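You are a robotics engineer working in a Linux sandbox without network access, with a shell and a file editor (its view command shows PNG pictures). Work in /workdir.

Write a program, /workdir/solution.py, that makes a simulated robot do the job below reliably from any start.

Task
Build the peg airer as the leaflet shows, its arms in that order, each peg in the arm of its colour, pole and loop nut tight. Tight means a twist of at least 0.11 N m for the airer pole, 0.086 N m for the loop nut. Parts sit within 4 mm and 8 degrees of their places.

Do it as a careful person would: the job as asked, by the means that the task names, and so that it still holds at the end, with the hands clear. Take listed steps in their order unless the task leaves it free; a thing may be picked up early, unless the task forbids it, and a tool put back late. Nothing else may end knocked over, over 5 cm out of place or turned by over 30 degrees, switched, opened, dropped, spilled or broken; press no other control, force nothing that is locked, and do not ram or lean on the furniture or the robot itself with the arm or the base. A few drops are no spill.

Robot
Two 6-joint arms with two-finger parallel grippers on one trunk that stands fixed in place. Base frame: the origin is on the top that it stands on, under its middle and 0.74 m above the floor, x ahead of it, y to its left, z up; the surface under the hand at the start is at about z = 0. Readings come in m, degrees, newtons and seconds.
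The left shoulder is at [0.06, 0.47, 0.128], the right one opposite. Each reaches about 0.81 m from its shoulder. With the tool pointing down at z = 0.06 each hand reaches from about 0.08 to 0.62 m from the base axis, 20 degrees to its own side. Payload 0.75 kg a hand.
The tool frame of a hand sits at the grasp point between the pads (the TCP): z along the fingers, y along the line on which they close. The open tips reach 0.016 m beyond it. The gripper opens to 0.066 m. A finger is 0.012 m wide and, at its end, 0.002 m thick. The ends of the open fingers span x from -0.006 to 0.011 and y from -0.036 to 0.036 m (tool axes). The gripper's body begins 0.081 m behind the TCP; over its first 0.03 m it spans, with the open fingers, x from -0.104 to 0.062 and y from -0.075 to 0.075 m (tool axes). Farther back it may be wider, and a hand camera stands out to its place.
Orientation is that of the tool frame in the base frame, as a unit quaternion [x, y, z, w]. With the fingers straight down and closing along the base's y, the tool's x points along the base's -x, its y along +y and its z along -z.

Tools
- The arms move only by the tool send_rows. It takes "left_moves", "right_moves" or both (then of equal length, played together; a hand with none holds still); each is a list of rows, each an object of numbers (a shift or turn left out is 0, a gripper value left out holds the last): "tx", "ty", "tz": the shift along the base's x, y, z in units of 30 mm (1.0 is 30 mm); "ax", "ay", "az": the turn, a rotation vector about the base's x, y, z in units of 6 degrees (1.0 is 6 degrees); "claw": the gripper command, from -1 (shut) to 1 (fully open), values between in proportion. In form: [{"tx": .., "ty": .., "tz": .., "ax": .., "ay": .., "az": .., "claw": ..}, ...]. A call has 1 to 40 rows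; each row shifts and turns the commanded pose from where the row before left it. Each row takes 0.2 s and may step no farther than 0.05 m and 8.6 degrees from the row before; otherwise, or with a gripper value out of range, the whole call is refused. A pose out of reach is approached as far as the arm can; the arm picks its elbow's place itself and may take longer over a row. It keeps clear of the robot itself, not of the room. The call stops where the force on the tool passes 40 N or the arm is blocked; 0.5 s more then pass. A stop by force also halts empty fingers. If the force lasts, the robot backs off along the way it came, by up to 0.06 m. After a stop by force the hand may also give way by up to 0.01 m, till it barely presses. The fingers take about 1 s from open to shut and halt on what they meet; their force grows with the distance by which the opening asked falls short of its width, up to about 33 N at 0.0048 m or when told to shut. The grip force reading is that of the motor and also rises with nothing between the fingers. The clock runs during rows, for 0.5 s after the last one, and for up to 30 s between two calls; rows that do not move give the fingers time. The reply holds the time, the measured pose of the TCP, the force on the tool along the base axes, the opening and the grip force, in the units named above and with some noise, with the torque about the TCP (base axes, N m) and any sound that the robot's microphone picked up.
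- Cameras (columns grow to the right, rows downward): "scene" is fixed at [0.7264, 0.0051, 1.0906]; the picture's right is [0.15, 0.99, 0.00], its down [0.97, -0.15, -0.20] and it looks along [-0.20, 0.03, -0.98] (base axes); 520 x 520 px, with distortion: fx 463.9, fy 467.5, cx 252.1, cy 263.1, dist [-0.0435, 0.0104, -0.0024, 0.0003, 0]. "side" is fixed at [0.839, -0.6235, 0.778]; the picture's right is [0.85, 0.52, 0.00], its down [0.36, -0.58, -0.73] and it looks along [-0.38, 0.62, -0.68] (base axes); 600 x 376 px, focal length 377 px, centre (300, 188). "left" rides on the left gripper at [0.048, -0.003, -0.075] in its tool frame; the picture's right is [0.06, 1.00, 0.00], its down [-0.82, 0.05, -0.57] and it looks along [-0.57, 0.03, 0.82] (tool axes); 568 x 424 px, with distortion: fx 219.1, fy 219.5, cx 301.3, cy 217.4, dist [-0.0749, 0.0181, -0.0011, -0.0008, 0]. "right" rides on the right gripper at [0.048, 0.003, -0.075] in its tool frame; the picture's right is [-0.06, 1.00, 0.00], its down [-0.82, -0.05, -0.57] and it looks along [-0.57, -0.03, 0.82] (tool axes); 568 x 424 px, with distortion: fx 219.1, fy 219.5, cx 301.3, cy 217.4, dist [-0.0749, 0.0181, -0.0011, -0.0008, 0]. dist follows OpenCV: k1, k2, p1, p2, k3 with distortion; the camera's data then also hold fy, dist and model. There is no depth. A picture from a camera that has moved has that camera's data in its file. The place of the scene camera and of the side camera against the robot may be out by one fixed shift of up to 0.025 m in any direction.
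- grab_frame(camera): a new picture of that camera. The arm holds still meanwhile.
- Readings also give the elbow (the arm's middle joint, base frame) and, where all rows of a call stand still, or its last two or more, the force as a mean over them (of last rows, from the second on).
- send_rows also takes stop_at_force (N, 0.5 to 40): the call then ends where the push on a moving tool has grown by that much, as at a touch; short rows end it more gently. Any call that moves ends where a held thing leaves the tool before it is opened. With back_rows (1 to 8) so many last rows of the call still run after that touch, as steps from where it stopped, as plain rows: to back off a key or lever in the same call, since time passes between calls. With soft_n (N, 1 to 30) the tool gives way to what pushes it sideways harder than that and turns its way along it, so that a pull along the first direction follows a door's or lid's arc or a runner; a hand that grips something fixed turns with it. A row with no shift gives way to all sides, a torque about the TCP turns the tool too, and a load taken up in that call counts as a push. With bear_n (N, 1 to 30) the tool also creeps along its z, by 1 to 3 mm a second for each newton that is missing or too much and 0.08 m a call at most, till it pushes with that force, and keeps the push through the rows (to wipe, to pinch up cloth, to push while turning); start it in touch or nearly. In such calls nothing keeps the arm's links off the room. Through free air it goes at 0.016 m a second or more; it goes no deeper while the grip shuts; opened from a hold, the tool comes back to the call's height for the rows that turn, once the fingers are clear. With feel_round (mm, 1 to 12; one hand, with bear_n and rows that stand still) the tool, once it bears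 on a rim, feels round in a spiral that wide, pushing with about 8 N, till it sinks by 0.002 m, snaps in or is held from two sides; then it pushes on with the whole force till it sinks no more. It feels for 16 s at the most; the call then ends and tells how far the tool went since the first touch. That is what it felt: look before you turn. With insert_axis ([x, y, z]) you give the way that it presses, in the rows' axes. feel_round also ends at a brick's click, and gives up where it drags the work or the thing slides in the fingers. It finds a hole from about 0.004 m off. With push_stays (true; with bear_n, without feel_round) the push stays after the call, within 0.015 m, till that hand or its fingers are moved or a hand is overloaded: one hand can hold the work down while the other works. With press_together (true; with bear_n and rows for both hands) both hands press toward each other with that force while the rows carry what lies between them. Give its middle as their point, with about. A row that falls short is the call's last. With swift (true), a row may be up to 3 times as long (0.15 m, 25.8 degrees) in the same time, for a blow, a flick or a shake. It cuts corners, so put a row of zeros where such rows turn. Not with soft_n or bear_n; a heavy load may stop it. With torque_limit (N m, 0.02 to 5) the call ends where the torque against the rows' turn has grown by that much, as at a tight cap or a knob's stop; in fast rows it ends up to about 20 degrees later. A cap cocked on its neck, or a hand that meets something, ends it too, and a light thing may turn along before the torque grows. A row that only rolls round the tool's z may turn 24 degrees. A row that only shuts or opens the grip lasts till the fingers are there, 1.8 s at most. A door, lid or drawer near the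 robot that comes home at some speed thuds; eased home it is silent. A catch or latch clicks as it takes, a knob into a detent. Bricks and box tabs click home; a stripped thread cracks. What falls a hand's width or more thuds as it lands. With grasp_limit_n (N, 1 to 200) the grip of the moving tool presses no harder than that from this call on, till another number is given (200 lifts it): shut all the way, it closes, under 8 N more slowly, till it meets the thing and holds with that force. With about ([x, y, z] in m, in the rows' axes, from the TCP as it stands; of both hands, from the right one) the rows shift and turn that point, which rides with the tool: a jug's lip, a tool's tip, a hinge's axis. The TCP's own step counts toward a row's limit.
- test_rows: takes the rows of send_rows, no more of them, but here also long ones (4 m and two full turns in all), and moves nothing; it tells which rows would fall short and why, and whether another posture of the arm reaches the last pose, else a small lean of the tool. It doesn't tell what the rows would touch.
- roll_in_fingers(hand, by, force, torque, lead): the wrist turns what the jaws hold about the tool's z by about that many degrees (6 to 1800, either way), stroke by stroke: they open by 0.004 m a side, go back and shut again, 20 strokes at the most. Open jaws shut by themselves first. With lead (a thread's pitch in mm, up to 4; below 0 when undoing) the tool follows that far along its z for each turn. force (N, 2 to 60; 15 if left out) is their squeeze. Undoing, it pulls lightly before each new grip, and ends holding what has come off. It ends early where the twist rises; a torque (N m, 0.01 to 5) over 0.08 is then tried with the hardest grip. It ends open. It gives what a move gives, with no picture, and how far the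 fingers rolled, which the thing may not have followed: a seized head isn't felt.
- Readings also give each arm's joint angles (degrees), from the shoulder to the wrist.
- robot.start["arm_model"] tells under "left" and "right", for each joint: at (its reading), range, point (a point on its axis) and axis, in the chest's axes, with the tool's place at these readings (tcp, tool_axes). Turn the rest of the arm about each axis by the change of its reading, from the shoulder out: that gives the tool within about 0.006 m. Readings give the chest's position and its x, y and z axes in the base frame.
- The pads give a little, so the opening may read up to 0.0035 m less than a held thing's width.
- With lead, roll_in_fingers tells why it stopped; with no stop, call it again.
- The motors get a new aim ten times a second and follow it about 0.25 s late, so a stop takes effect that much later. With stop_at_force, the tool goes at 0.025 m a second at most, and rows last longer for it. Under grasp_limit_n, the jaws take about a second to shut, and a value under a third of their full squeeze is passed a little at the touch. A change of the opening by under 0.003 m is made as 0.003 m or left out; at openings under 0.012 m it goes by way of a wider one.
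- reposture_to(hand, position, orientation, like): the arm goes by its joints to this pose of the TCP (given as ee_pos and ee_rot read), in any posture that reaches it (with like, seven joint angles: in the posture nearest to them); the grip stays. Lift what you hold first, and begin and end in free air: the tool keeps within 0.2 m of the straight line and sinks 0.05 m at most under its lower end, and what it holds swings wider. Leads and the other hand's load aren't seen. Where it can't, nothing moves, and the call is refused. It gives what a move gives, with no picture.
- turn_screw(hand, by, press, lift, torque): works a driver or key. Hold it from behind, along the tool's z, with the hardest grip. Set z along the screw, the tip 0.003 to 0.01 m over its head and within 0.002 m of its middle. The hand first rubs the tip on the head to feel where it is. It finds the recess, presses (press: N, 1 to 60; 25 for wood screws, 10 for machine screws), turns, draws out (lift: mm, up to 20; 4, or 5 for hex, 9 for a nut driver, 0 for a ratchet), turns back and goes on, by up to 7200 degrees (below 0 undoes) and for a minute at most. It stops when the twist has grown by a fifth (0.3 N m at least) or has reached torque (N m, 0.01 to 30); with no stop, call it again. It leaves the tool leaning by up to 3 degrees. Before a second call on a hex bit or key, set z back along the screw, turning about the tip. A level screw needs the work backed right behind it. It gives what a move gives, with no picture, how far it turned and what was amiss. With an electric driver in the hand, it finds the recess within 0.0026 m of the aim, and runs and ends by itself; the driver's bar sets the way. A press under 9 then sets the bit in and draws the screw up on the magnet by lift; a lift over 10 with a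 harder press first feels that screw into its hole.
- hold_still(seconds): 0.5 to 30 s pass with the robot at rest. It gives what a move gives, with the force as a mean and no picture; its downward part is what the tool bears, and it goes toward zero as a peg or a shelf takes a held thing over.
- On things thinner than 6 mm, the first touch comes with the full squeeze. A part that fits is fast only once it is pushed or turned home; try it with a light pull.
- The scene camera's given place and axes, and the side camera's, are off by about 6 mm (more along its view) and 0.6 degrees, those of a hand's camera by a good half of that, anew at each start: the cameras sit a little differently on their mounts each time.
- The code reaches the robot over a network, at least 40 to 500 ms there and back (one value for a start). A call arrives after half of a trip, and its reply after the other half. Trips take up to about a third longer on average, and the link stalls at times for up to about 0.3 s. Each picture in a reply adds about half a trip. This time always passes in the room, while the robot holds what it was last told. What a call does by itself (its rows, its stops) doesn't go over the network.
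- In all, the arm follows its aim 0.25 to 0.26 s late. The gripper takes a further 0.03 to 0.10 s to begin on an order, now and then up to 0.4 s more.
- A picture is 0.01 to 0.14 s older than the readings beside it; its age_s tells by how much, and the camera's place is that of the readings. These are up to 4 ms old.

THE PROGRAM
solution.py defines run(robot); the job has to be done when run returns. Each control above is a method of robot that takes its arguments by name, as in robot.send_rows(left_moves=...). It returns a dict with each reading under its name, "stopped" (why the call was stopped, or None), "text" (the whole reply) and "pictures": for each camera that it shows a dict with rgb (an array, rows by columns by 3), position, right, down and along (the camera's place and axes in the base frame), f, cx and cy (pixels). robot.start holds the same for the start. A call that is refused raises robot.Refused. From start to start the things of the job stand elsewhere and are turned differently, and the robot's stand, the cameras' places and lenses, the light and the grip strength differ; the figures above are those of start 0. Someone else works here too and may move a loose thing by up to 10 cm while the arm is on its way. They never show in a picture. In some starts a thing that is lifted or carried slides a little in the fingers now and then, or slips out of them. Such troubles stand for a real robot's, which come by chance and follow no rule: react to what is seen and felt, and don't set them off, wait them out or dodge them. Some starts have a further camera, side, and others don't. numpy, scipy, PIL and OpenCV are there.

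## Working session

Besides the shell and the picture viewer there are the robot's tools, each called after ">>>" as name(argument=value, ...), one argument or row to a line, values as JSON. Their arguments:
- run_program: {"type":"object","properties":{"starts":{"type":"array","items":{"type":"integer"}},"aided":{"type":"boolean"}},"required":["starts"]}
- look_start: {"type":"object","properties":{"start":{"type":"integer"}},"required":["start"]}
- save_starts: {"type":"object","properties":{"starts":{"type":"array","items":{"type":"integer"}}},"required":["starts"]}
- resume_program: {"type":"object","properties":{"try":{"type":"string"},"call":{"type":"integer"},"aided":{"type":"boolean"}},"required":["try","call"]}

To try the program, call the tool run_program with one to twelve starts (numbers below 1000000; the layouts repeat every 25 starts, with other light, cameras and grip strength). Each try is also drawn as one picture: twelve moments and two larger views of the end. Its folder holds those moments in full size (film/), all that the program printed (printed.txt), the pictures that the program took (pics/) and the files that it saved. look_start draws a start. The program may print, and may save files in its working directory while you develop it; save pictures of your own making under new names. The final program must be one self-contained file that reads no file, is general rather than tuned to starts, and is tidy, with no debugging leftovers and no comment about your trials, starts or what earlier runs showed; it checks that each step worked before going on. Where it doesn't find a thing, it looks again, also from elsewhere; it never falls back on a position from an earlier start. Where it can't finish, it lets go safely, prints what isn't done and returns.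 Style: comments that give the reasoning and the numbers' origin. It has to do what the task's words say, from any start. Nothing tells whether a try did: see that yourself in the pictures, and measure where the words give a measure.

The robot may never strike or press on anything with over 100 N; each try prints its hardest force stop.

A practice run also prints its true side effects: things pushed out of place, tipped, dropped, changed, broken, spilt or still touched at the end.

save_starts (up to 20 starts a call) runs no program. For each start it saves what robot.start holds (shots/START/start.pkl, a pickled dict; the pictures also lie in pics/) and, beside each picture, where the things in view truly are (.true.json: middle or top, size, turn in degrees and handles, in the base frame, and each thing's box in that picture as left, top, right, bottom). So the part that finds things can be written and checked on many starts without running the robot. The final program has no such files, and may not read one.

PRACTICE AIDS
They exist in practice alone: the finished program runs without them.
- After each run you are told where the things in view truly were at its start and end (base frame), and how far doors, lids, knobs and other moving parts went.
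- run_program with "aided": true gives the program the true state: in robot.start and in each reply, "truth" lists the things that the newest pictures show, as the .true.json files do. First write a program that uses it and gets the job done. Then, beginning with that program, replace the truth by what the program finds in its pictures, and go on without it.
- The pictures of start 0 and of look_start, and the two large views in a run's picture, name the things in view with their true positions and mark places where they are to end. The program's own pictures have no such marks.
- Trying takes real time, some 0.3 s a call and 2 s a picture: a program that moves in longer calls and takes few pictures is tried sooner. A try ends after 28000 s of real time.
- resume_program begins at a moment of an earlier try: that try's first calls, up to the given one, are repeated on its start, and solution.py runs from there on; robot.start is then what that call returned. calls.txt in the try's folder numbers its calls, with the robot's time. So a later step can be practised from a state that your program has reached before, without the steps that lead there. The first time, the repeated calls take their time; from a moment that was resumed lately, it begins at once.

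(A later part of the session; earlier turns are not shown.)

>>> run_program(
  starts=[118,117,0],
  aided=true,
)

```text
start 118: the program ran to its end; ended at 1805 s after 1203 calls; force stops 0; side effects: none; picture: runs/030_start118/film.png
truly, at the start (base frame, m): airer foot middle [0.445, 0.028, 0.016], turned 104.0 degrees; airer hub middle [0.512, 0.248, 0.023], turned 94.0 degrees; red airer arm middle [0.583, -0.302, 0.022], turned 103.0 degrees; red swivel peg middle [0.327, 0.371, 0.038], turned -64.0 degrees; yellow airer arm middle [0.451, -0.332, 0.022], turned 103.0 degrees; yellow swivel peg middle [0.372, 0.238, 0.038], turned -116.0 degrees; green airer arm middle [0.539, -0.312, 0.022], turned 103.0 degrees; green swivel peg middle [0.658, 0.401, 0.038], turned 170.0 degrees; blue airer arm middle [0.407, -0.343, 0.022], turned 103.0 degrees; blue swivel peg middle [0.537, 0.482, 0.038], turned -116.0 degrees; pink airer arm middle [0.495, -0.322, 0.022], turned 103.0 degrees; pink swivel peg middle [0.628, 0.447, 0.038], turned 51.0 degrees; clamp disc middle [0.594, 0.254, 0.01], turned 94.0 degrees; airer pole middle [0.5, 0.378, 0.08], turned 94.0 degrees; loop nut middle [0.586, 0.374, 0.029], turned 94.0 degrees; airer leaflet middle [0.161, -0.027, 0.133], turned 91.0 degrees
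truly, at the end (base frame, m): airer foot middle [0.375, 0.041, 0.016], turned 93.0 degrees; airer hub middle [0.374, 0.04, 0.129], turned 88.0 degrees; red airer arm middle [0.464, 0.035, 0.132], turned -4.0 degrees; red swivel peg middle [0.524, 0.031, 0.128], turned -128.0 degrees; yellow airer arm middle [0.407, 0.124, 0.132], turned 69.0 degrees; yellow swivel peg middle [0.427, 0.18, 0.128], turned 121.0 degrees; green airer arm middle [0.304, 0.096, 0.132], turned 142.0 degrees; green swivel peg middle [0.257, 0.135, 0.129], turned 92.0 degrees; blue airer arm middle [0.3, -0.009, 0.132], turned -146.0 degrees; blue swivel peg middle [0.537, 0.482, 0.038], turned -116.0 degrees; pink airer arm middle [0.4, -0.046, 0.132], turned -74.0 degrees; pink swivel peg middle [0.628, 0.447, 0.038], turned 51.0 degrees; clamp disc middle [0.376, 0.04, 0.154], turned -171.0 degrees; airer pole middle [0.375, 0.041, 0.096], turned 51.0 degrees; loop nut middle [0.375, 0.041, 0.185], turned -128.0 degrees; airer arm tray middle [0.508, -0.323, 0.012], turned 103.0 degrees
*{self.name + '_moves': rows[i:i + 40]}))
              ~~~~~~~~~~~~~~~~~~~~^^^^^^^^^^^^^^^^^^^^^^^^^^^^^^^^^^^^^^^^^^
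  File "solution.py", line 1412, in f
    if ST['clock']>LIMIT: raise RuntimeError('time limit')
                          ^^^^^^^^^^^^^^^^^^^^^^^^^^^^^^^^
RuntimeError: time limit

['TROUBLE the white pole did not go in', 'TROUBLE the slate disc is not in its place', 'TROUBLE the green peg is not in its place', 'TROUBLE the fingers missed the green peg']

start 117: the program ran to its end; ended at 1804 s after 1102 calls; force stops 0; side effects: none; picture: runs/030_start117/film.png
truly, at the start (base frame, m): airer foot middle [0.463, 0.016, 0.016], turned 93.0 degrees; airer hub middle [0.52, 0.302, 0.023], turned 90.0 degrees; red airer arm middle [0.57, -0.291, 0.022], turned 82.0 degrees; red swivel peg middle [0.662, 0.412, 0.017], turned 115.0 degrees; yellow airer arm middle [0.437, -0.272, 0.022], turned 82.0 degrees; yellow swivel peg middle [0.349, 0.218, 0.038], turned -176.0 degrees; green airer arm middle [0.526, -0.284, 0.022], turned 82.0 degrees; green swivel peg middle [0.663, 0.365, 0.017], turned 120.0 degrees; blue airer arm middle [0.392, -0.265, 0.022], turned 82.0 degrees; blue swivel peg middle [0.415, 0.499, 0.038], turned -16.0 degrees; pink airer arm middle [0.481, -0.278, 0.022], turned 82.0 degrees; pink swivel peg middle [0.42, 0.234, 0.038], turned -25.0 degrees; clamp disc middle [0.602, 0.302, 0.01], turned 90.0 degrees; airer pole middle [0.518, 0.432, 0.08], turned 90.0 degrees; loop nut middle [0.602, 0.422, 0.029], turned 90.0 degrees; airer leaflet middle [0.182, 0.089, 0.133], turned 96.0 degrees
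truly, at the end (base frame, m): airer foot middle [0.407, 0.063, 0.016], turned 93.0 degrees; airer hub middle [0.407, 0.064, 0.129], turned 142.0 degrees; red airer arm middle [0.491, 0.032, 0.132], turned -21.0 degrees; red swivel peg middle [0.546, 0.01, 0.127], turned 11.0 degrees; yellow airer arm middle [0.461, 0.135, 0.132], turned 53.0 degrees; yellow swivel peg middle [0.497, 0.183, 0.128], turned 10.0 degrees; green airer arm middle [0.361, 0.141, 0.132], turned 120.0 degrees; green swivel peg middle [0.329, 0.194, 0.139], turned 16.0 degrees; blue airer arm middle [0.32, 0.041, 0.132], turned -166.0 degrees; blue swivel peg middle [0.415, 0.499, 0.038], turned -16.0 degrees; pink airer arm middle [0.402, -0.026, 0.132], turned -93.0 degrees; pink swivel peg middle [0.42, 0.234, 0.038], turned -25.0 degrees; clamp disc middle [0.407, 0.064, 0.154], turned -153.0 degrees; airer pole middle [0.407, 0.063, 0.096], turned 55.0 degrees; loop nut middle [0.407, 0.063, 0.185], turned 82.0 degrees; airer arm tray middle [0.493, -0.283, 0.012], turned 82.0 degrees
*{self.name + '_moves': rows[i:i + 40]}))
              ~~~~~~~~~~~~~~~~~~~~^^^^^^^^^^^^^^^^^^^^^^^^^^^^^^^^^^^^^^^^^^
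  File "solution.py", line 1412, in f
    if ST['clock']>LIMIT: raise RuntimeError('time limit')
                          ^^^^^^^^^^^^^^^^^^^^^^^^^^^^^^^^
RuntimeError: time limit

['TROUBLE the green peg is not in its place', 'TROUBLE the green peg is nowhere to be seen']

start 0: the program ran to its end; ended at 1806 s after 1232 calls; force stops 0; side effects: none; picture: runs/030_start0/film.png
truly, at the start (base frame, m): airer foot middle [0.453, -0.029, 0.016], turned 98.0 degrees; airer hub middle [0.498, 0.26, 0.023], turned 90.0 degrees; red airer arm middle [0.566, -0.303, 0.022], turned 106.0 degrees; red swivel peg middle [0.361, 0.416, 0.038], turned 125.0 degrees; yellow airer arm middle [0.436, -0.341, 0.022], turned 106.0 degrees; yellow swivel peg middle [0.47, 0.176, 0.038], turned -161.0 degrees; green airer arm middle [0.522, -0.316, 0.022], turned 106.0 degrees; green swivel peg middle [0.352, 0.276, 0.038], turned -100.0 degrees; blue airer arm middle [0.393, -0.353, 0.022], turned 106.0 degrees; blue swivel peg middle [0.374, 0.186, 0.038], turned 95.0 degrees; pink airer arm middle [0.479, -0.328, 0.022], turned 106.0 degrees; pink swivel peg middle [0.651, 0.227, 0.038], turned 109.0 degrees; clamp disc middle [0.58, 0.26, 0.01], turned 90.0 degrees; airer pole middle [0.495, 0.39, 0.08], turned 90.0 degrees; loop nut middle [0.58, 0.38, 0.029], turned 90.0 degrees; airer leaflet middle [0.175, 0.01, 0.133], turned 84.0 degrees
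truly, at the end (base frame, m): airer foot middle [0.403, 0.064, 0.016], turned 95.0 degrees; airer hub middle [0.403, 0.064, 0.129], turned 136.0 degrees; red airer arm middle [0.483, 0.022, 0.132], turned -29.0 degrees; red swivel peg middle [0.535, -0.006, 0.131], turned 38.0 degrees; yellow airer arm middle [0.468, 0.126, 0.132], turned 43.0 degrees; yellow swivel peg middle [0.511, 0.168, 0.126], turned -129.0 degrees; green airer arm middle [0.36, 0.143, 0.132], turned 119.0 degrees; green swivel peg middle [0.331, 0.196, 0.13], turned -125.0 degrees; blue airer arm middle [0.315, 0.049, 0.132], turned -170.0 degrees; blue swivel peg middle [0.407, 0.233, 0.048], turned 23.0 degrees; pink airer arm middle [0.39, -0.024, 0.132], turned -99.0 degrees; pink swivel peg middle [0.654, 0.227, 0.038], turned 107.0 degrees; clamp disc middle [0.403, 0.064, 0.154], turned 126.0 degrees; airer pole middle [0.403, 0.064, 0.096], turned 43.0 degrees; loop nut middle [0.403, 0.064, 0.185], turned -99.0 degrees; airer parts tray middle [0.511, 0.318, 0.037], turned 89.0 degrees
*{self.name + '_moves': rows[i:i + 40]}))
              ~~~~~~~~~~~~~~~~~~~~^^^^^^^^^^^^^^^^^^^^^^^^^^^^^^^^^^^^^^^^^^
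  File "solution.py", line 1412, in f
    if ST['clock']>LIMIT: raise RuntimeError('time limit')
                          ^^^^^^^^^^^^^^^^^^^^^^^^^^^^^^^^
RuntimeError: time limit

['TROUBLE the white hub left the fingers', 'TROUBLE the red peg did not go in', 'TROUBLE the green peg is not in its place']
```

```bash
cd /workdir; cat runs/030_start118/log.txt | grep -v 'settle [0-2] ' | sed 's/, / /g; s/\.0\b//g; s/ \]/]/g; s/\[ /[/g' | cut -c1-230 | head -135
```

```text
103 c52 p24 matches 8567 3561 409 3.42
103 c52 p24 leaflet 0.89 15 [8.5 72.2 130.1 -114.8 -7.2] ('red' 'yellow' 'green' 'blue' 'pink')
103 c52 p24 spot [369. 41. 0.]
103 c52 p24 drag [-72. 7.1 0.]
103 c52 p24 plan left 3.94 8 [0.01]
141 c55 p25 refit slate foot 0.93 63 [0.78 -0.08 -0.32 -0.01 -0. 0.] | err [0.7 0.1 -0.3] tilt 0/0
148 c60 p25 settle 3 [-0.22 -0.27 -0.37]
149 c61 p25 grip slate foot 7.3
160 c69 p26 refit slate foot 0.91 76 [5.9 -1.2 -0.2 0. 0. 0.] | err [1 -0.5 -0.2] tilt 0/0
160 c69 p26 drag [-5.2 1.1 0.]
160 c69 p26 plan left 3.55 0 [0.]
164 c72 p27 refit slate foot 0.93 65 [0.2 -0.17 -0.45 0. 0.06 -0.] | err [1.2 -0.7 -0.6] tilt 0/0
176 c82 p27 settle 8 [-0.1 -0.6 0.02]
178 c83 p27 grip slate foot 7.3
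189 c93 p28 refit slate foot 0.9 66 [0.3 0.38 -0.17 0. 0. 0.] | err [0.6 0.5 -0.2] tilt 0/0
189 c93 p28 drag [-1.7 -1.8 0.]
189 c93 p28 mount white pole
189 c93 p28 direct white pole 2.29 0 (0.008 False) 0
197 c96 p29 refit white pole 0.92 58 [0.28 0.02 0.01 0. -0.02 -0.] | err [0.3 -0.1 0.5] tilt 0/0
206 c103 p29 settle 5 [-0.7 0.2 -1.5]
208 c104 p29 grip white pole 20.8
216 c108 p30 refit white pole 0.82 39 [0.3 -0. 0.4 0.2 2.1 -0.] | err [0.1 -0.1 8.3] tilt 3/2
216 c108 p30 refit slate foot 0.71 54 [-0.11 -0.7 -0.02 0. 0. 0.] | err [0.5 -0.2 -0.2] tilt 0/0
220 c112 p30 settle 3 [-0.36 -0.42 0.16]
220 c113 p31 refit white pole 0.8 41 [0.2 -0. 0.3 0. 1.5 -0.] | err [1 -0.2 7.7] tilt 1/0
220 c113 p31 refit slate foot 0.72 56 [0.14 -0.15 -0.03 0. 0. 0.] | err [0.6 -0.4 -0.2] tilt 0/0
251 c144 p31 seat 29 [-0.2 0.4 5.5 0] [-0.2 1.2 0 0] [-0.6 1.6 -0.7 0] .. [-0.6 1.6 -0.7 0] [-0.2 0.9 -1 1.5] [1 -1 -1.1 2.2] [0.9 -1.1 -1.2 3] [0.9 -0.8 -1.2 3.8] [1.1 -1 -1.3 4.5] [0.9 -0.5 -1.6 5.3] [-0.8 2.1 -2 6] [-1.1 2.2 -2
252 c146 p32 refit white pole 0.8 41 [-0.11 0.01 0.13 -0.01 -0.55 0.] | err [0.7 -0.4 5.5] tilt 1/0
252 c146 p32 TROUBLE the white pole did not go in
255 c148 p32 mount white pole
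258 c150 p33 refit white pole 0.7 41 [-0.16 -0.01 0.1 0.05 -0.4 -0.] | err [0.2 -0.8 6.1] tilt 1/1
258 c150 p33 refit slate foot 0.75 58 [1.1 -1.6 -0. 0. 0. 0.] | err [0.7 -1 -0.2] tilt 0/0
259 c152 p34 refit white pole 0.78 40 [0.08 0.05 0.09 -0.02 0.05 0.] | err [0.8 -0.1 5.5] tilt 0/1
259 c152 p34 refit slate foot 0.75 56 [0.16 0.1 -0.03 0. 0. 0.] | err [0.8 -0.9 -0.3] tilt 0/0
304 c197 p34 seat 45 [-0.5 -0.2 4.5 0] [-0.2 -0.4 -0.1 0] [-0.7 0 -2.5 0] .. [-0.8 0.2 -2.5 0] [-0.7 0.2 -2.5 1.5] [-0.6 -0.1 -2.8 2.2] [-0.5 -0.1 -3.1 3] [0 -0.4 -3 3.8] [0.2 -0.7 -3.2 4.5] [0.8 -1.5 -3.4 0] [1.1 -1.9 -3.5 2] [0.
305 c199 p35 refit white pole 0.76 40 [-0.2 -0.1 0. 0.3 -1.2 -0.] | err [0.5 -0.1 2.4] tilt 0/0
312 c204 p36 refit white pole 0.92 58 [-0. 1.5 -0.9 -0.7 -0.2 -0.] | err [1.5 -0.5 -1.4] tilt 1/0
332 c216 p36 stroke 20.8 [-0.9 -1.8 -0.4] [0.06 0.02 0 0.06 0.03 0.05 0.06]
348 c229 p36 stroke 20.8 [-0.9 -1.6 1.] [0.02 0.05 0.06 0.05 0.05 0.02 0.05]
364 c241 p36 stroke 20.8 [-0.9 -1.7 0.6] [0.04 0.02 0.03 0.04 -0.02 0.09 0.04]
377 c252 p36 stroke 20.8 [-0.3 -1.5 -0.8] [-0.02 -0.01 0.15 0.18 0.25 0.36]
382 c255 p36 direction 280 1.74
382 c255 p36 mount white hub
382 c255 p36 direct white hub 5.11 5 (0.008 False) 0
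392 c258 p37 refit white hub 0.96 111 [0.23 0.55 0.1 -0.02 0.02 0.05] | err [1.1 -0.3 -0.1] tilt 0/0
398 c263 p37 settle 3 [-0.3 0.5 -1.]
399 c264 p37 grip white hub 21.1
407 c268 p38 refit white hub 0.9 74 [0.28 -0.02 -0.11 0.11 0.28 0.15] | err [0.5 -0.6 -0.1] tilt 1/0
407 c268 p38 refit white pole 0.39 18 [0.1 -1. 0. 0. 0. -0.] | err [1.2 1.4 0] tilt 0/0
415 c275 p38 settle 6 [0.23 0.46 0.54]
415 c276 p39 refit white hub 0.91 74 [0. -0.01 -0.03 0.04 0.03 0.14] | err [0.5 -0.8 0.1] tilt 1/1
415 c276 p39 refit white pole 0.58 14 [0. -1.1 0. 0. 0. -0.] | err [1.3 0.4 0] tilt 0/0
428 c288 p39 settle 12 [-0.3 0.07 0.27]
452 c313 p39 seat 25 [0.3 -0.2 -0.8 0] [0.3 -0.5 -2.3 0] [-0.4 0.1 -2.8 0] .. [-0.2 -0.3 -3.6 0] [-0.2 0.2 -31 0] [-0.4 -0 -49.8 0] [-0.3 0.3 -54.3 0] [-0.1 0.2 -54.8 1.8] [0.4 0.2 -56 1.8] [-0 0.2 -53.3 1.5] [-0.2 0.2 -61.6 0] fl
452 c315 p40 refit white hub 0.94 74 [0.2 0. -0.2 -0. -2.1 0.2] | err [0.3 -0.8 -0.2] tilt 1/1
458 c320 p41 refit white hub 0.96 114 [0.35 -0.76 0.66 0.24 0.32 -0.95] | err [1.7 -1.5 0.2] tilt 0/0
458 c320 p41 mount red arm
458 c320 p41 direct red arm 5.46 -22 (0.008 False) 0
472 c324 p42 refit red arm 0.79 95 [0.29 -0.53 0.19 0.2 0.04 0.12] | err [-0 -0 0.8] tilt 1/0
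478 c329 p42 grip red arm 10.8
491 c334 p43 refit red arm 0.75 72 [0.1 0.1 1.7 -0.1 -0.3 0.3] | err [1.2 0 0.1] tilt 1/1
491 c334 p43 refit white hub 0.95 87 [-0.64 0.28 -0.05 -0.01 -0. 0.44] | err [1.1 -1.2 0.1] tilt 0/0
493 c337 p44 refit red arm 0.75 72 [-0.84 -0.02 0.58 0.1 -0.22 -0.03] | err [0.8 -1.2 -0.8] tilt 0/1
493 c337 p44 refit white hub 0.95 88 [-0.01 0.03 -0.06 -0.01 -0. -0.1] | err [1.1 -1.2 0.1] tilt 0/0
498 c341 p44 settle 4 [0.3 -0.3 -1.3]
508 c353 p44 seat 12 [-0 -0.2 0.6 0] [-0 -0 0.3 0] [-0.9 -0.5 -5.5 0] .. [-0.4 -0.4 -7 0] [-0.1 0.2 -13.1 0] [0.2 0.3 -18.8 0] [0.2 0.1 -18.8 0] floor -17
509 c355 p45 refit red arm 0.79 72 [-0.31 -0. 0.85 0.03 -0.32 -0.06] | err [0.3 -1.2 -0.9] tilt 3/2
514 c360 p46 refit red arm 0.89 103 [0.1 0.4 -3.7 1.9 0.8 1.1] | err [0.9 -1.3 -1.1] tilt 2/4
514 c360 p46 turn hub 0.28 33
542 c369 p47 hub [np.float64(0.42) np.float64(0.87) np.float64(0.87) np.float64(0.87) np.float64(0.47)] 0.68 | err [-0.3 -0.5 -0] tilt 0/1
542 c369 p47 mount yellow arm
542 c369 p47 direct yellow arm 5.81 -18 (0.008 False) 2
554 c373 p48 refit yellow arm 0.07 103 [0.7 -1.5 -0. -0. -0. -0.2] | err [11.1 27.7 0.6] tilt 0/0
554 c373 p48 SEARCH yellow arm | err [0.2 -0.4 1.7] tilt 0/0
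578 c383 p52 direct yellow arm 10.56 -22 (0.004 False) 2
589 c386 p53 refit yellow arm 0.87 103 [-0.06 -0.83 0.09 0.11 0.02 -0.07] | err [0.2 -1.2 1.8] tilt 0/0
596 c391 p53 grip yellow arm 10.8
607 c395 p54 refit yellow arm 0.87 87 [-0.5 0. 3. 0. -1.8 0.1] | err [0.5 0.4 -0.5] tilt 3/1
607 c395 p54 refit white hub 0.88 76 [0.17 0.25 0.01 0. -0. 0.41] | err [-0.1 -0.2 -0] tilt 0/1
623 c410 p54 settle 13 [-0.62 0.16 0.31]
623 c411 p55 refit yellow arm 0.9 84 [-0.16 -0.03 0.6 0.1 -0.49 -0.08] | err [0.9 -0.1 -0.4] tilt 1/2
623 c411 p55 refit white hub 0.86 80 [0.15 0.12 -0.01 -0. -0. 0.14] | err [0 -0.1 -0] tilt 0/1
631 c418 p55 settle 7 [-0.1 -0.2 1.2]
646 c435 p55 seat 17 [0.5 -0.3 1.3 0] [1 0.4 0.2 0] [1.1 0.4 -1.3 0] .. [1.5 0.7 -2.3 0] [1.5 1.3 -3.4 1.5] [0.8 0.1 -8.1 0] [0.1 0.2 -8.1 2] [-0.3 -0.9 -15.9 0] [0 -0.6 -16.2 0] floor -17
647 c437 p56 refit yellow arm 0.47 87 [1.6 0.1 -0.1 -0.1 0.1 0.2] | err [0.4 -1.6 2.5] tilt 2/9
653 c442 p57 refit yellow arm 0.95 107 [-0.5 0.9 -0.6 2.7 -0.3 0.] | err [0.1 0.1 -3.7] tilt 3/9
653 c442 p57 turn hub 0.27 33
680 c451 p58 hub [np.float64(0.42) np.float64(0.78) np.float64(0.78) np.float64(0.78) np.float64(0.4)] 0.2 | err [0.7 -0.3 -0] tilt 0/1
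680 c451 p58 mount green arm
680 c451 p58 direct green arm 5.54 -18 (0.008 False) 2
692 c455 p59 refit green arm 0.82 103 [0.12 0.37 -0.07 0.03 0.01 0.18] | err [0 0.5 0.3] tilt 0/0
698 c459 p59 grip green arm 10.8
710 c464 p60 refit green arm 0.9 79 [1.2 0.1 1.3 -0. -1. -0.] | err [0.4 -0.6 -0.5] tilt 2/0
710 c464 p60 refit white hub 0.86 66 [0.29 -0.11 0. -0. -0. 0.42] | err [1 -0.4 -0] tilt 0/1
721 c474 p60 settle 9 [-0. 0.5 -1.7]
721 c475 p61 refit green arm 0.79 80 [0.5 0.1 1.6 -0. -1.6 0.1] | err [0.4 0.5 -0.4] tilt 2/1
721 c475 p61 refit white hub 0.87 62 [0.03 -0.03 0. -0. -0. 0.21] | err [1 -0.4 -0] tilt 0/1
728 c481 p61 settle 5 [0. -0.4 1.1]
736 c491 p61 seat 10 [-0.2 -0.5 0.9 0] [-0.7 -0.3 -2.5 0] [-1.7 0.4 -5 0] .. [-0.6 0.9 -10.2 0] [-0.2 0.3 -12.8 0] [-0.1 0.1 -21.8 0] floor -17
737 c493 p62 refit green arm 0.92 80 [-0.18 -0.04 -0.14 0.02 0.44 -0.1] | err [0.5 0.4 -1.2] tilt 2/3
743 c498 p63 refit green arm 0.94 107 [-0.5 0.6 -3.3 0.4 0.3 0.7] | err [0.1 -0.7 -0.8] tilt 1/3
743 c498 p63 turn hub 0.25 33
771 c507 p64 hub [np.float64(0.45) np.float64(0.58) np.float64(0.8) np.float64(0.78) np.float64(0.48)] 1.87 | err [0.5 -0.5 -0] tilt 0/1
771 c507 p64 mount blue arm
771 c507 p64 direct blue arm 5.18 -18 (0.008 False) 2
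782 c511 p65 refit blue arm 0.75 103 [0.3 -0.71 -0.01 0.03 0.01 0.1] | err [0.6 0 -0.1] tilt 0/0
792 c519 p65 settle 6 [0.3 -0.1 -1.2]
793 c520 p65 grip blue arm 10.8
806 c525 p66 refit blue arm 0.82 85 [0.3 0.1 0.8 -0.1 -1.8 0.4] | err [0.2 -0.5 -0.7] tilt 3/2
806 c525 p66 refit white hub 0.84 57 [0.27 0.01 -0.01 -0. -0. 0.47] | err [0.8 -0.5 -0] tilt 0/1
810 c529 p66 settle 3 [0.5 0.1 2.3]
810 c530 p67 refit blue arm 0.79 85 [0.1 0. 0.47 0. -0.37 0.03] | err [0.4 -0.5 -0.9] tilt 0/2
810 c530 p67 refit white hub 0.84 59 [0.01 -0.07 -0.01 -0. -0. 0.2] | err [0.8 -0.6 -0] tilt 0/1
820 c541 p67 seat 11 [0.6 -0.3 4.8 0] [0 -0.1 1.1 0] [0.1 -0.3 -0.3 0] .. [0.5 0.1 -0.1 0] [-0.9 0.5 -10.9 0] [0.1 0.3 -14.8 0] [-0.6 0 -19.8 0] floor -17
820 c543 p68 refit blue arm 0.89 85 [0.09 -0.02 0.27 -0.04 -0.16 0.02] | err [0.7 -0.5 -0.2] tilt 2/2
826 c548 p69 refit blue arm 0.9 103 [-0. 0.6 -2.4 0.2 0.6 -0.2] | err [1 -0.8 -0.8] tilt 1/2
826 c548 p69 turn hub 0.24 33
854 c557 p70 hub [np.float64(0.41) np.float64(0.65) np.float64(0.65) np.float64(0.65) np.float64(0.39)] -0.22 | err [0.6 -1.2 -0.1] tilt 0/1
854 c557 p70 mount pink arm
854 c557 p70 direct pink arm 5.21 -18 (0.008 False) 2
865 c561 p71 refit pink arm 0.84 103 [0.07 0.16 0.1 0.09 0.03 0.04] | err [0 0.1 0.7] tilt 0/0
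870 c564 p71 grip pink arm 10.8
883 c569 p72 refit pink arm 0.85 79 [1. 0. 2.9 0. 2.7 0.1] | err [1 -0.6 -0.6] tilt 2/3
883 c569 p72 refit white hub 0.61 44 [0.02 -0.18 -0.02 0. -0. -0.01] | err [0.6 -1.4 -0.1] tilt 0/1
885 c572 p73 refit pink arm 0.82 79 [0.4 -0.1 1.1 0.1 -0.9 -0.1] | err [0.4 -0.2 -1.3] tilt 1/1
885 c572 p73 refit white hub 0.67 40 [0.03 0.03 -0.01 0. -0. 0.24] | err [0.6 -1.4 -0.1] tilt 0/1
895 c583 p73 seat 10 [0.2 0.5 6.8 0] [-0.4 -0.1 -0.3 0] [-0.6 -0.2 -3.5 0] .. [-0.6 -0.1 -3.7 0] [-0.3 0.1 -12.6 0] [-0.1 0.4 -20.5 0] floor -17
896 c585 p74 refit pink arm 0.89 79 [0.01 0.05 0.1 0.08 -0.13 0.02] | err [0.2 -0.3 -0.6] tilt 4/2
901 c590 p75 refit pink arm 0.83 106 [-0.3 0.6 -3.1 0.4 0.8 0.1] | err [0.3 -1.1 -0.8] tilt 1/2
901 c590 p75 mount slate disc
901 c590 p75 direct slate disc 6.28 5 (0.008 False) 0
916 c594 p76 refit slate disc 0.65 46 [-0.03 0.24 0.15 0.01 -0.01 0.] | err [1 0 1.1] tilt 0/0
928 c605 p76 settle 9 [-0.1 0.4 -1.9]
929 c606 p76 grip slate disc 52.4
938 c610 p77 refit slate disc 0.42 35 [-0.85 -0.01 -0.3 -0.01 0.94 0.] | err [1.2 -0.9 0.7] tilt 0/0
```

```bash
cd /workdir && wc -l src/*.py dev/*.py && cat src/a_core.py
```

```text
   301 src/a_core.py
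    94 src/b_view.py
    76 src/c_calib.py
   185 src/d_shapes.py
   112 src/e_find.py
   209 src/f_plan.py
   405 src/g_job.py
    29 dev/aid.py
    76 dev/ba.py
    37 dev/ba2.py
    99 dev/base0.py
    38 dev/dry.py
    39 dev/em.py
    32 dev/em2.py
    22 dev/ev_find.py
    10 dev/ev_fit.py
    10 dev/ev_spot.py
    40 dev/hooks.py
    15 dev/mont.py
    46 dev/off.py
    20 dev/plot.py
    45 dev/survey_opt.py
     6 dev/tr.py
   135 dev/vis0.py
  2081 total
import collections
import functools
import itertools

import cv2
import numpy as np
from scipy.spatial import Delaunay
from scipy.spatial.transform import Rotation

MM = 1e-3
DEG = np.pi / 180
X, Y, Z = np.eye(3)


# ---------------------------------------------------------------- frames

def rx(d):
    c, s = np.cos(d * DEG), np.sin(d * DEG)
    return np.array([[1, 0, 0], [0, c, -s], [0, s, c]])


def ry(d):
    c, s = np.cos(d * DEG), np.sin(d * DEG)
    return np.array([[c, 0, s], [0, 1, 0], [-s, 0, c]])


def rz(d):
    c, s = np.cos(d * DEG), np.sin(d * DEG)
    return np.array([[c, -s, 0], [s, c, 0], [0, 0, 1]])


def norm(v):
    return np.sqrt(np.sum(np.square(v), -1))


def unit(v):
    return v / np.maximum(norm(v), 1e-12)[..., None]


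def wrap(d, period=360):
    return (d + period / 2) % period - period / 2


def bearing(v):
    return np.arctan2(v[1], v[0]) / DEG


def frame(p=(0, 0, 0), R=np.eye(3)):
    T = np.eye(4)
    T[:3, :3], T[:3, 3] = R, p
    return T


def inv(T):
    return frame(-T[:3, :3].T @ T[:3, 3], T[:3, :3].T)


def apply(T, P):
    return np.asarray(P) @ T[:3, :3].T + T[:3, 3]


def twist(x):
    """The frame of a shift x[:3] and a rotation vector x[3:]."""
    return frame(x[:3], cv2.Rodrigues(np.array(x[3:], float))[0])


def untwist(T):
    return np.r_[T[:3, 3], Rotation.from_matrix(T[:3, :3]).as_rotvec()]


def shifted(T, d):
    return frame(d) @ T


def between(A, B, t):
    turn = Rotation.from_matrix(B[:3, :3] @ A[:3, :3].T).as_rotvec()
    return frame(A[:3, 3] + (B[:3, 3] - A[:3, 3]) * t, cv2.Rodrigues(turn * t)[0] @ A[:3, :3])


def apart(A, B):
    """Distance (m) and angle (degrees) between two frames."""
    d = untwist(inv(A) @ B)
    return norm(d[:3]), norm(d[3:]) / DEG


def pointing(heading, lean=0, roll=0):
    """Tool axes with the fingers down, their tips swung out by lean toward heading, the camera underneath."""
    return rz(heading) @ ry(180 - lean) @ rz(roll)


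# ---------------------------------------------------------------- the arms

UPPER_ARM, FOREARM, HAND = np.array([0.05955, 0, 0.3]), 0.3, 0.1997
LOWEST = np.array([-175, -104, 2, -175, -105, -175.])
HIGHEST = np.array([175, 70, 178, 175, 126, 175.])
PLAY = np.array([0.15, 1.35, 0.3, 0.12, 0.35, 0.33])
PACE = np.array([4.5, 4.5, 6, 11, 11, 11])
JOINT = np.eye(6)
OPEN = 0.066


class Trouble(Exception):
    """A step cannot be done, or did not work."""


class Arm:
    def __init__(self, robot, name, first):
        self.robot, self.name = robot, name
        self.sign = -1 if name == 'left' else 1
        self.shoulder = np.array([0.06, -0.47 * self.sign, 0.128])
        self.cal, self.mount = np.zeros(17), None
        self.load = self.grip = self.held = self.retreat = None
        self.sag = np.array([0, 1.5, 0, 0, 0.3, 0.])
        self.way = np.zeros(6)
        self.read(first)
        self.aim = self.q

    def chain(self, q):
        R0 = rz(q[0])
        R1 = R0 @ ry(q[1])
        R2 = R1 @ ry(q[2])
        R3 = R2 @ rz(q[3])
        R = R3 @ ry(q[4]) @ rz(q[5])
        elbow = self.shoulder + R1 @ UPPER_ARM
        wrist = elbow + R2[:, 2] * FOREARM
        pivots = np.array([self.shoulder, self.shoulder, elbow, wrist, wrist, wrist])
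        axes = np.array([Z, R1[:, 1], R2[:, 1], R3[:, 2], R3[:, 1], R[:, 2]])
        return frame(wrist + R[:, 2] * HAND, R), pivots, axes

    def nominal(self, q):
        return self.chain(q)[0]

    def stand(self, cal):
        return frame(self.shoulder) @ twist(np.r_[cal[:5], 0]) @ frame(-self.shoulder)

    def tool(self, q=None, cal=None):
        q, cal = self.q if q is None else q, self.cal if cal is None else cal
        return self.stand(cal) @ self.nominal(q + cal[5:11] / DEG)

    def camera(self, q, cal=None):
        cal = self.cal if cal is None else cal
        return self.tool(q, cal) @ self.mount @ twist(cal[11:])

    def joints(self, T, reach=0.604):
        T = inv(self.stand(self.cal)) @ T
        w = T[:3, 3] - T[:3, 2] * HAND - self.shoulder
        if not 0.15 < norm(w) < reach:
            return None
        upper, crook = norm(UPPER_ARM), np.arctan2(UPPER_ARM[0], UPPER_ARM[2])
        bend = np.arccos((w @ w - upper ** 2 - FOREARM ** 2) / (2 * upper * FOREARM))
        lift = np.arctan2(norm(w[:2]), w[2]) - np.arctan2(FOREARM * np.sin(bend), upper + FOREARM * np.cos(bend))
        M = (rz(bearing(w)) @ ry((lift + bend) / DEG)).T @ T[:3, :3]
        q = np.array([bearing(w), (lift - crook) / DEG, (bend + crook) / DEG, bearing(M[:2, 2]),
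                      np.arccos(min(M[2, 2], 1)) / DEG, bearing(M[2, :2] * [-1, 1])]) - self.cal[5:11] / DEG
        return q if np.all((q > LOWEST + 3) & (q < HIGHEST - 3)) else None

    def read(self, reply):
        self.reply = reply
        s = self.sign
        q = np.array(reply[self.name + '_joint angles'])[[0, 1, 3, 4, 5, 6]] * [s, 1, 1, s, 1, s]
        T, pivots, axes = self.chain(q)
        turn = Rotation.from_quat(reply[self.name + '_ee_rot']) * Rotation.from_matrix(T[:3, :3].T)
        miss = np.r_[(reply[self.name + '_ee_pos'] - T[:3, 3]) / 1e-4, turn.as_rotvec() / 1e-3, np.zeros(6)]
        J = np.r_[np.cross(axes, T[:3, 3] - pivots).T * DEG / 1e-4, axes.T * DEG / 1e-3, np.eye(6) / 0.03]
        self.q = q + np.linalg.lstsq(J, miss, rcond=None)[0]
        self.width = reply[self.name + '_gripper_width']

    def send(self, rows):
        for i in range(0, len(rows), 40):
            self.read(self.robot.send_rows(**{self.name + '_moves': rows[i:i + 40]}))
            stopped = self.reply['stopped'] or 'now the measured' in self.reply['text']
            if stopped:
                note('STOP', self.reply['stopped'], self.reply['text'].split('clock')[0])
                self.anchor()
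            if self.load and self.width < self.grip.width / 2:
                lost, self.load = self.load, None
                lost.T = self.tool() @ self.held
                raise Trouble(f'the {lost} left the fingers')
            if stopped:
                raise Trouble(f'the {self.name} arm was stopped')

    def steer(self, aims, rest=0, most=8.4):
        rows = []
        for aim in aims:
            A, B = self.nominal(self.aim), self.nominal(aim)
            shift, turn = B[:3, 3] - A[:3, 3], Rotation.from_matrix(B[:3, :3] @ A[:3, :3].T).as_rotvec(degrees=True)
            n = int(max(norm(shift) / 0.048, norm(turn) / most)) + 1
            rows += [dict(zip(('tx', 'ty', 'tz', 'ax', 'ay', 'az'), (np.r_[shift / 0.03, turn / 6] / n).tolist()))] * n
            self.aim = aim
        self.send(rows + [{'tx': 0.0}] * rest)

    def roll(self, degrees):
        self.steer([self.aim + JOINT[5] * degrees * share for share in ((0.5, 1) if abs(degrees) > 90 else (1,))], most=23.9)

    def follow(self, path):
        aims, before = [], self.q
        for q in path:
            self.way = np.clip(self.way + (q - before) / 0.1, -1, 1)
            aims.append(q - self.sag + self.way * PLAY)
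            before = q
        self.steer(aims, 2)
        self.sag += 0.7 * np.clip(self.q - path[-1], -1.5, 1.5)

    def anchor(self):
        self.aim = self.q - self.sag
        T = self.nominal(self.aim)
        self.read(self.robot.reposture_to(hand=self.name, position=T[:3, 3].tolist(),
                                          orientation=Rotation.from_matrix(T[:3, :3]).as_quat().tolist(),
                                          like=list(self.reply[self.name + '_joint angles'])))
        self.way = np.zeros(6)

    def travel(self, path):
        rows = np.r_[0, np.cumsum(np.max(abs(np.diff(path, axis=0)) / PACE, 1))]
        n = int(1.5 * rows[-1]) + 2
        t = np.arange(1, n + 1) / n
        eased = rows[-1] * (t - 0.7 * np.sin(2 * np.pi * t) / (2 * np.pi))
        self.follow(np.transpose([np.interp(eased, rows, angles) for angles in np.transpose(path)]))

    def line(self, T, step=0.012):
        here = self.tool()
        distance, angle = apart(here, T)
        n = int(max(distance / step, angle / 5)) + 1
        path = [self.joints(between(here, T, k / n)) for k in range(1, n + 1)]
        if any(q is None for q in path) or abs(np.diff([self.q] + path, axis=0)).max() > 25:
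            raise Trouble(f'the {self.name} arm cannot follow a line')
        self.follow(path)

    def joint_step(self, shift, turn=(0, 0, 0)):
        T, pivots, axes = self.chain(self.q)
        return np.linalg.solve(np.r_[np.cross(axes, T[:3, 3] - pivots).T, axes.T] * DEG, np.r_[shift, turn])

    def sink(self, depth, rows=1):
        step = depth / norm(self.tool()[:2, 3] - self.shoulder[:2]) / DEG
        slack = (np.sign(step) - self.way[1]) * PLAY[1] * 0.85
        self.way[1] = np.sign(step)
        self.steer([self.aim + JOINT[1] * (slack + step * k / rows) for k in range(1, rows + 1)], 1)

    def settle(self, point, place, across=0.7 * MM, height=2 * MM):
        idle = np.zeros(3)
        for k in range(14):
            here = apply(self.tool(), point)
            miss = place - here
            if abs(miss[2]) > height:
                step = 0.7 * miss * Z
                self.sink(-step[2])
            elif norm(miss[:2]) > across:
                step = 0.7 * miss * [1, 1, 0]
                self.steer([self.aim + self.joint_step(step)], 1)
            else:
                break
            idle += step - (apply(self.tool(), point) - here)
            if norm(idle) > 0.025:
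                raise Trouble(f'the {self.name} hand is held up')
        note('  settle', k, (apply(self.tool(), point) - place) / MM)

    def seat(self, point, place, rim, floor, press=7 * MM, widest=7 * MM):
        here = apply(self.tool(), point)
        place = np.array(place[:2])
        wanted = here[2]
        radius, phase, offset = 0, 0, np.zeros(3)
        per_metre = JOINT[1] / norm(here[:2] - self.shoulder[:2]) / DEG
        slack = (1 - self.way[1]) * PLAY[1] * 0.85 * JOINT[1]
        self.way[1] = 1
        trace = []
        for _ in range(90):
            inside = here[2] < rim - 4 * MM
            stalled = here[2] - wanted > press
            if here[2] < floor - 2 * MM or stalled and (here[2] < floor + 2.5 * MM or radius > widest):
                break
            if inside:
                place += 0.3 * (here[:2] - place)
            aim = self.aim + slack + self.joint_step(np.r_[place - here[:2], 0] * (0.25 if stalled else 0.5))
            slack = 0
            if stalled:
                radius = max(radius + 0.25 * MM, 1.5 * MM)
                aims = []
                for _ in range(2):
                    phase += 55
                    aim = aim + self.joint_step(rz(phase) @ X * radius - offset)
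                    offset = rz(phase) @ X * radius
                    aims.append(aim)
            else:
                aim, radius, offset = aim - self.joint_step(offset), 0, np.zeros(3)
                room = min(wanted, here[2]) - (floor if inside else rim)
                if room > 14 * MM and here[2] - wanted < 3 * MM:
                    wanted -= 6 * MM
                    aims = [aim + self.joint_step(-6 * MM * Z * k / 2) for k in (1, 2)]
                else:
                    wanted -= 2.5 * MM
                    aims = [aim + per_metre * 2.5 * MM]
            self.steer(aims)
            here = apply(self.tool(), point)
            wanted = min(wanted, here[2])
            trace.append(np.round(np.r_[here[:2] - place, here[2] - rim, radius] / MM, 1).tolist())
        note('  seat', len(trace), *trace[:3], '..', *trace[3:-1:3], trace[-1], 'floor', (floor - rim) / MM)
        self.steer([self.aim - per_metre * (here[2] - wanted) - self.joint_step(offset)])
        return here[2]

    def jaws(self, width):
        self.send([{'claw': float(np.clip(2 * width / OPEN - 1, -1, 1))}])
        return self.width
```

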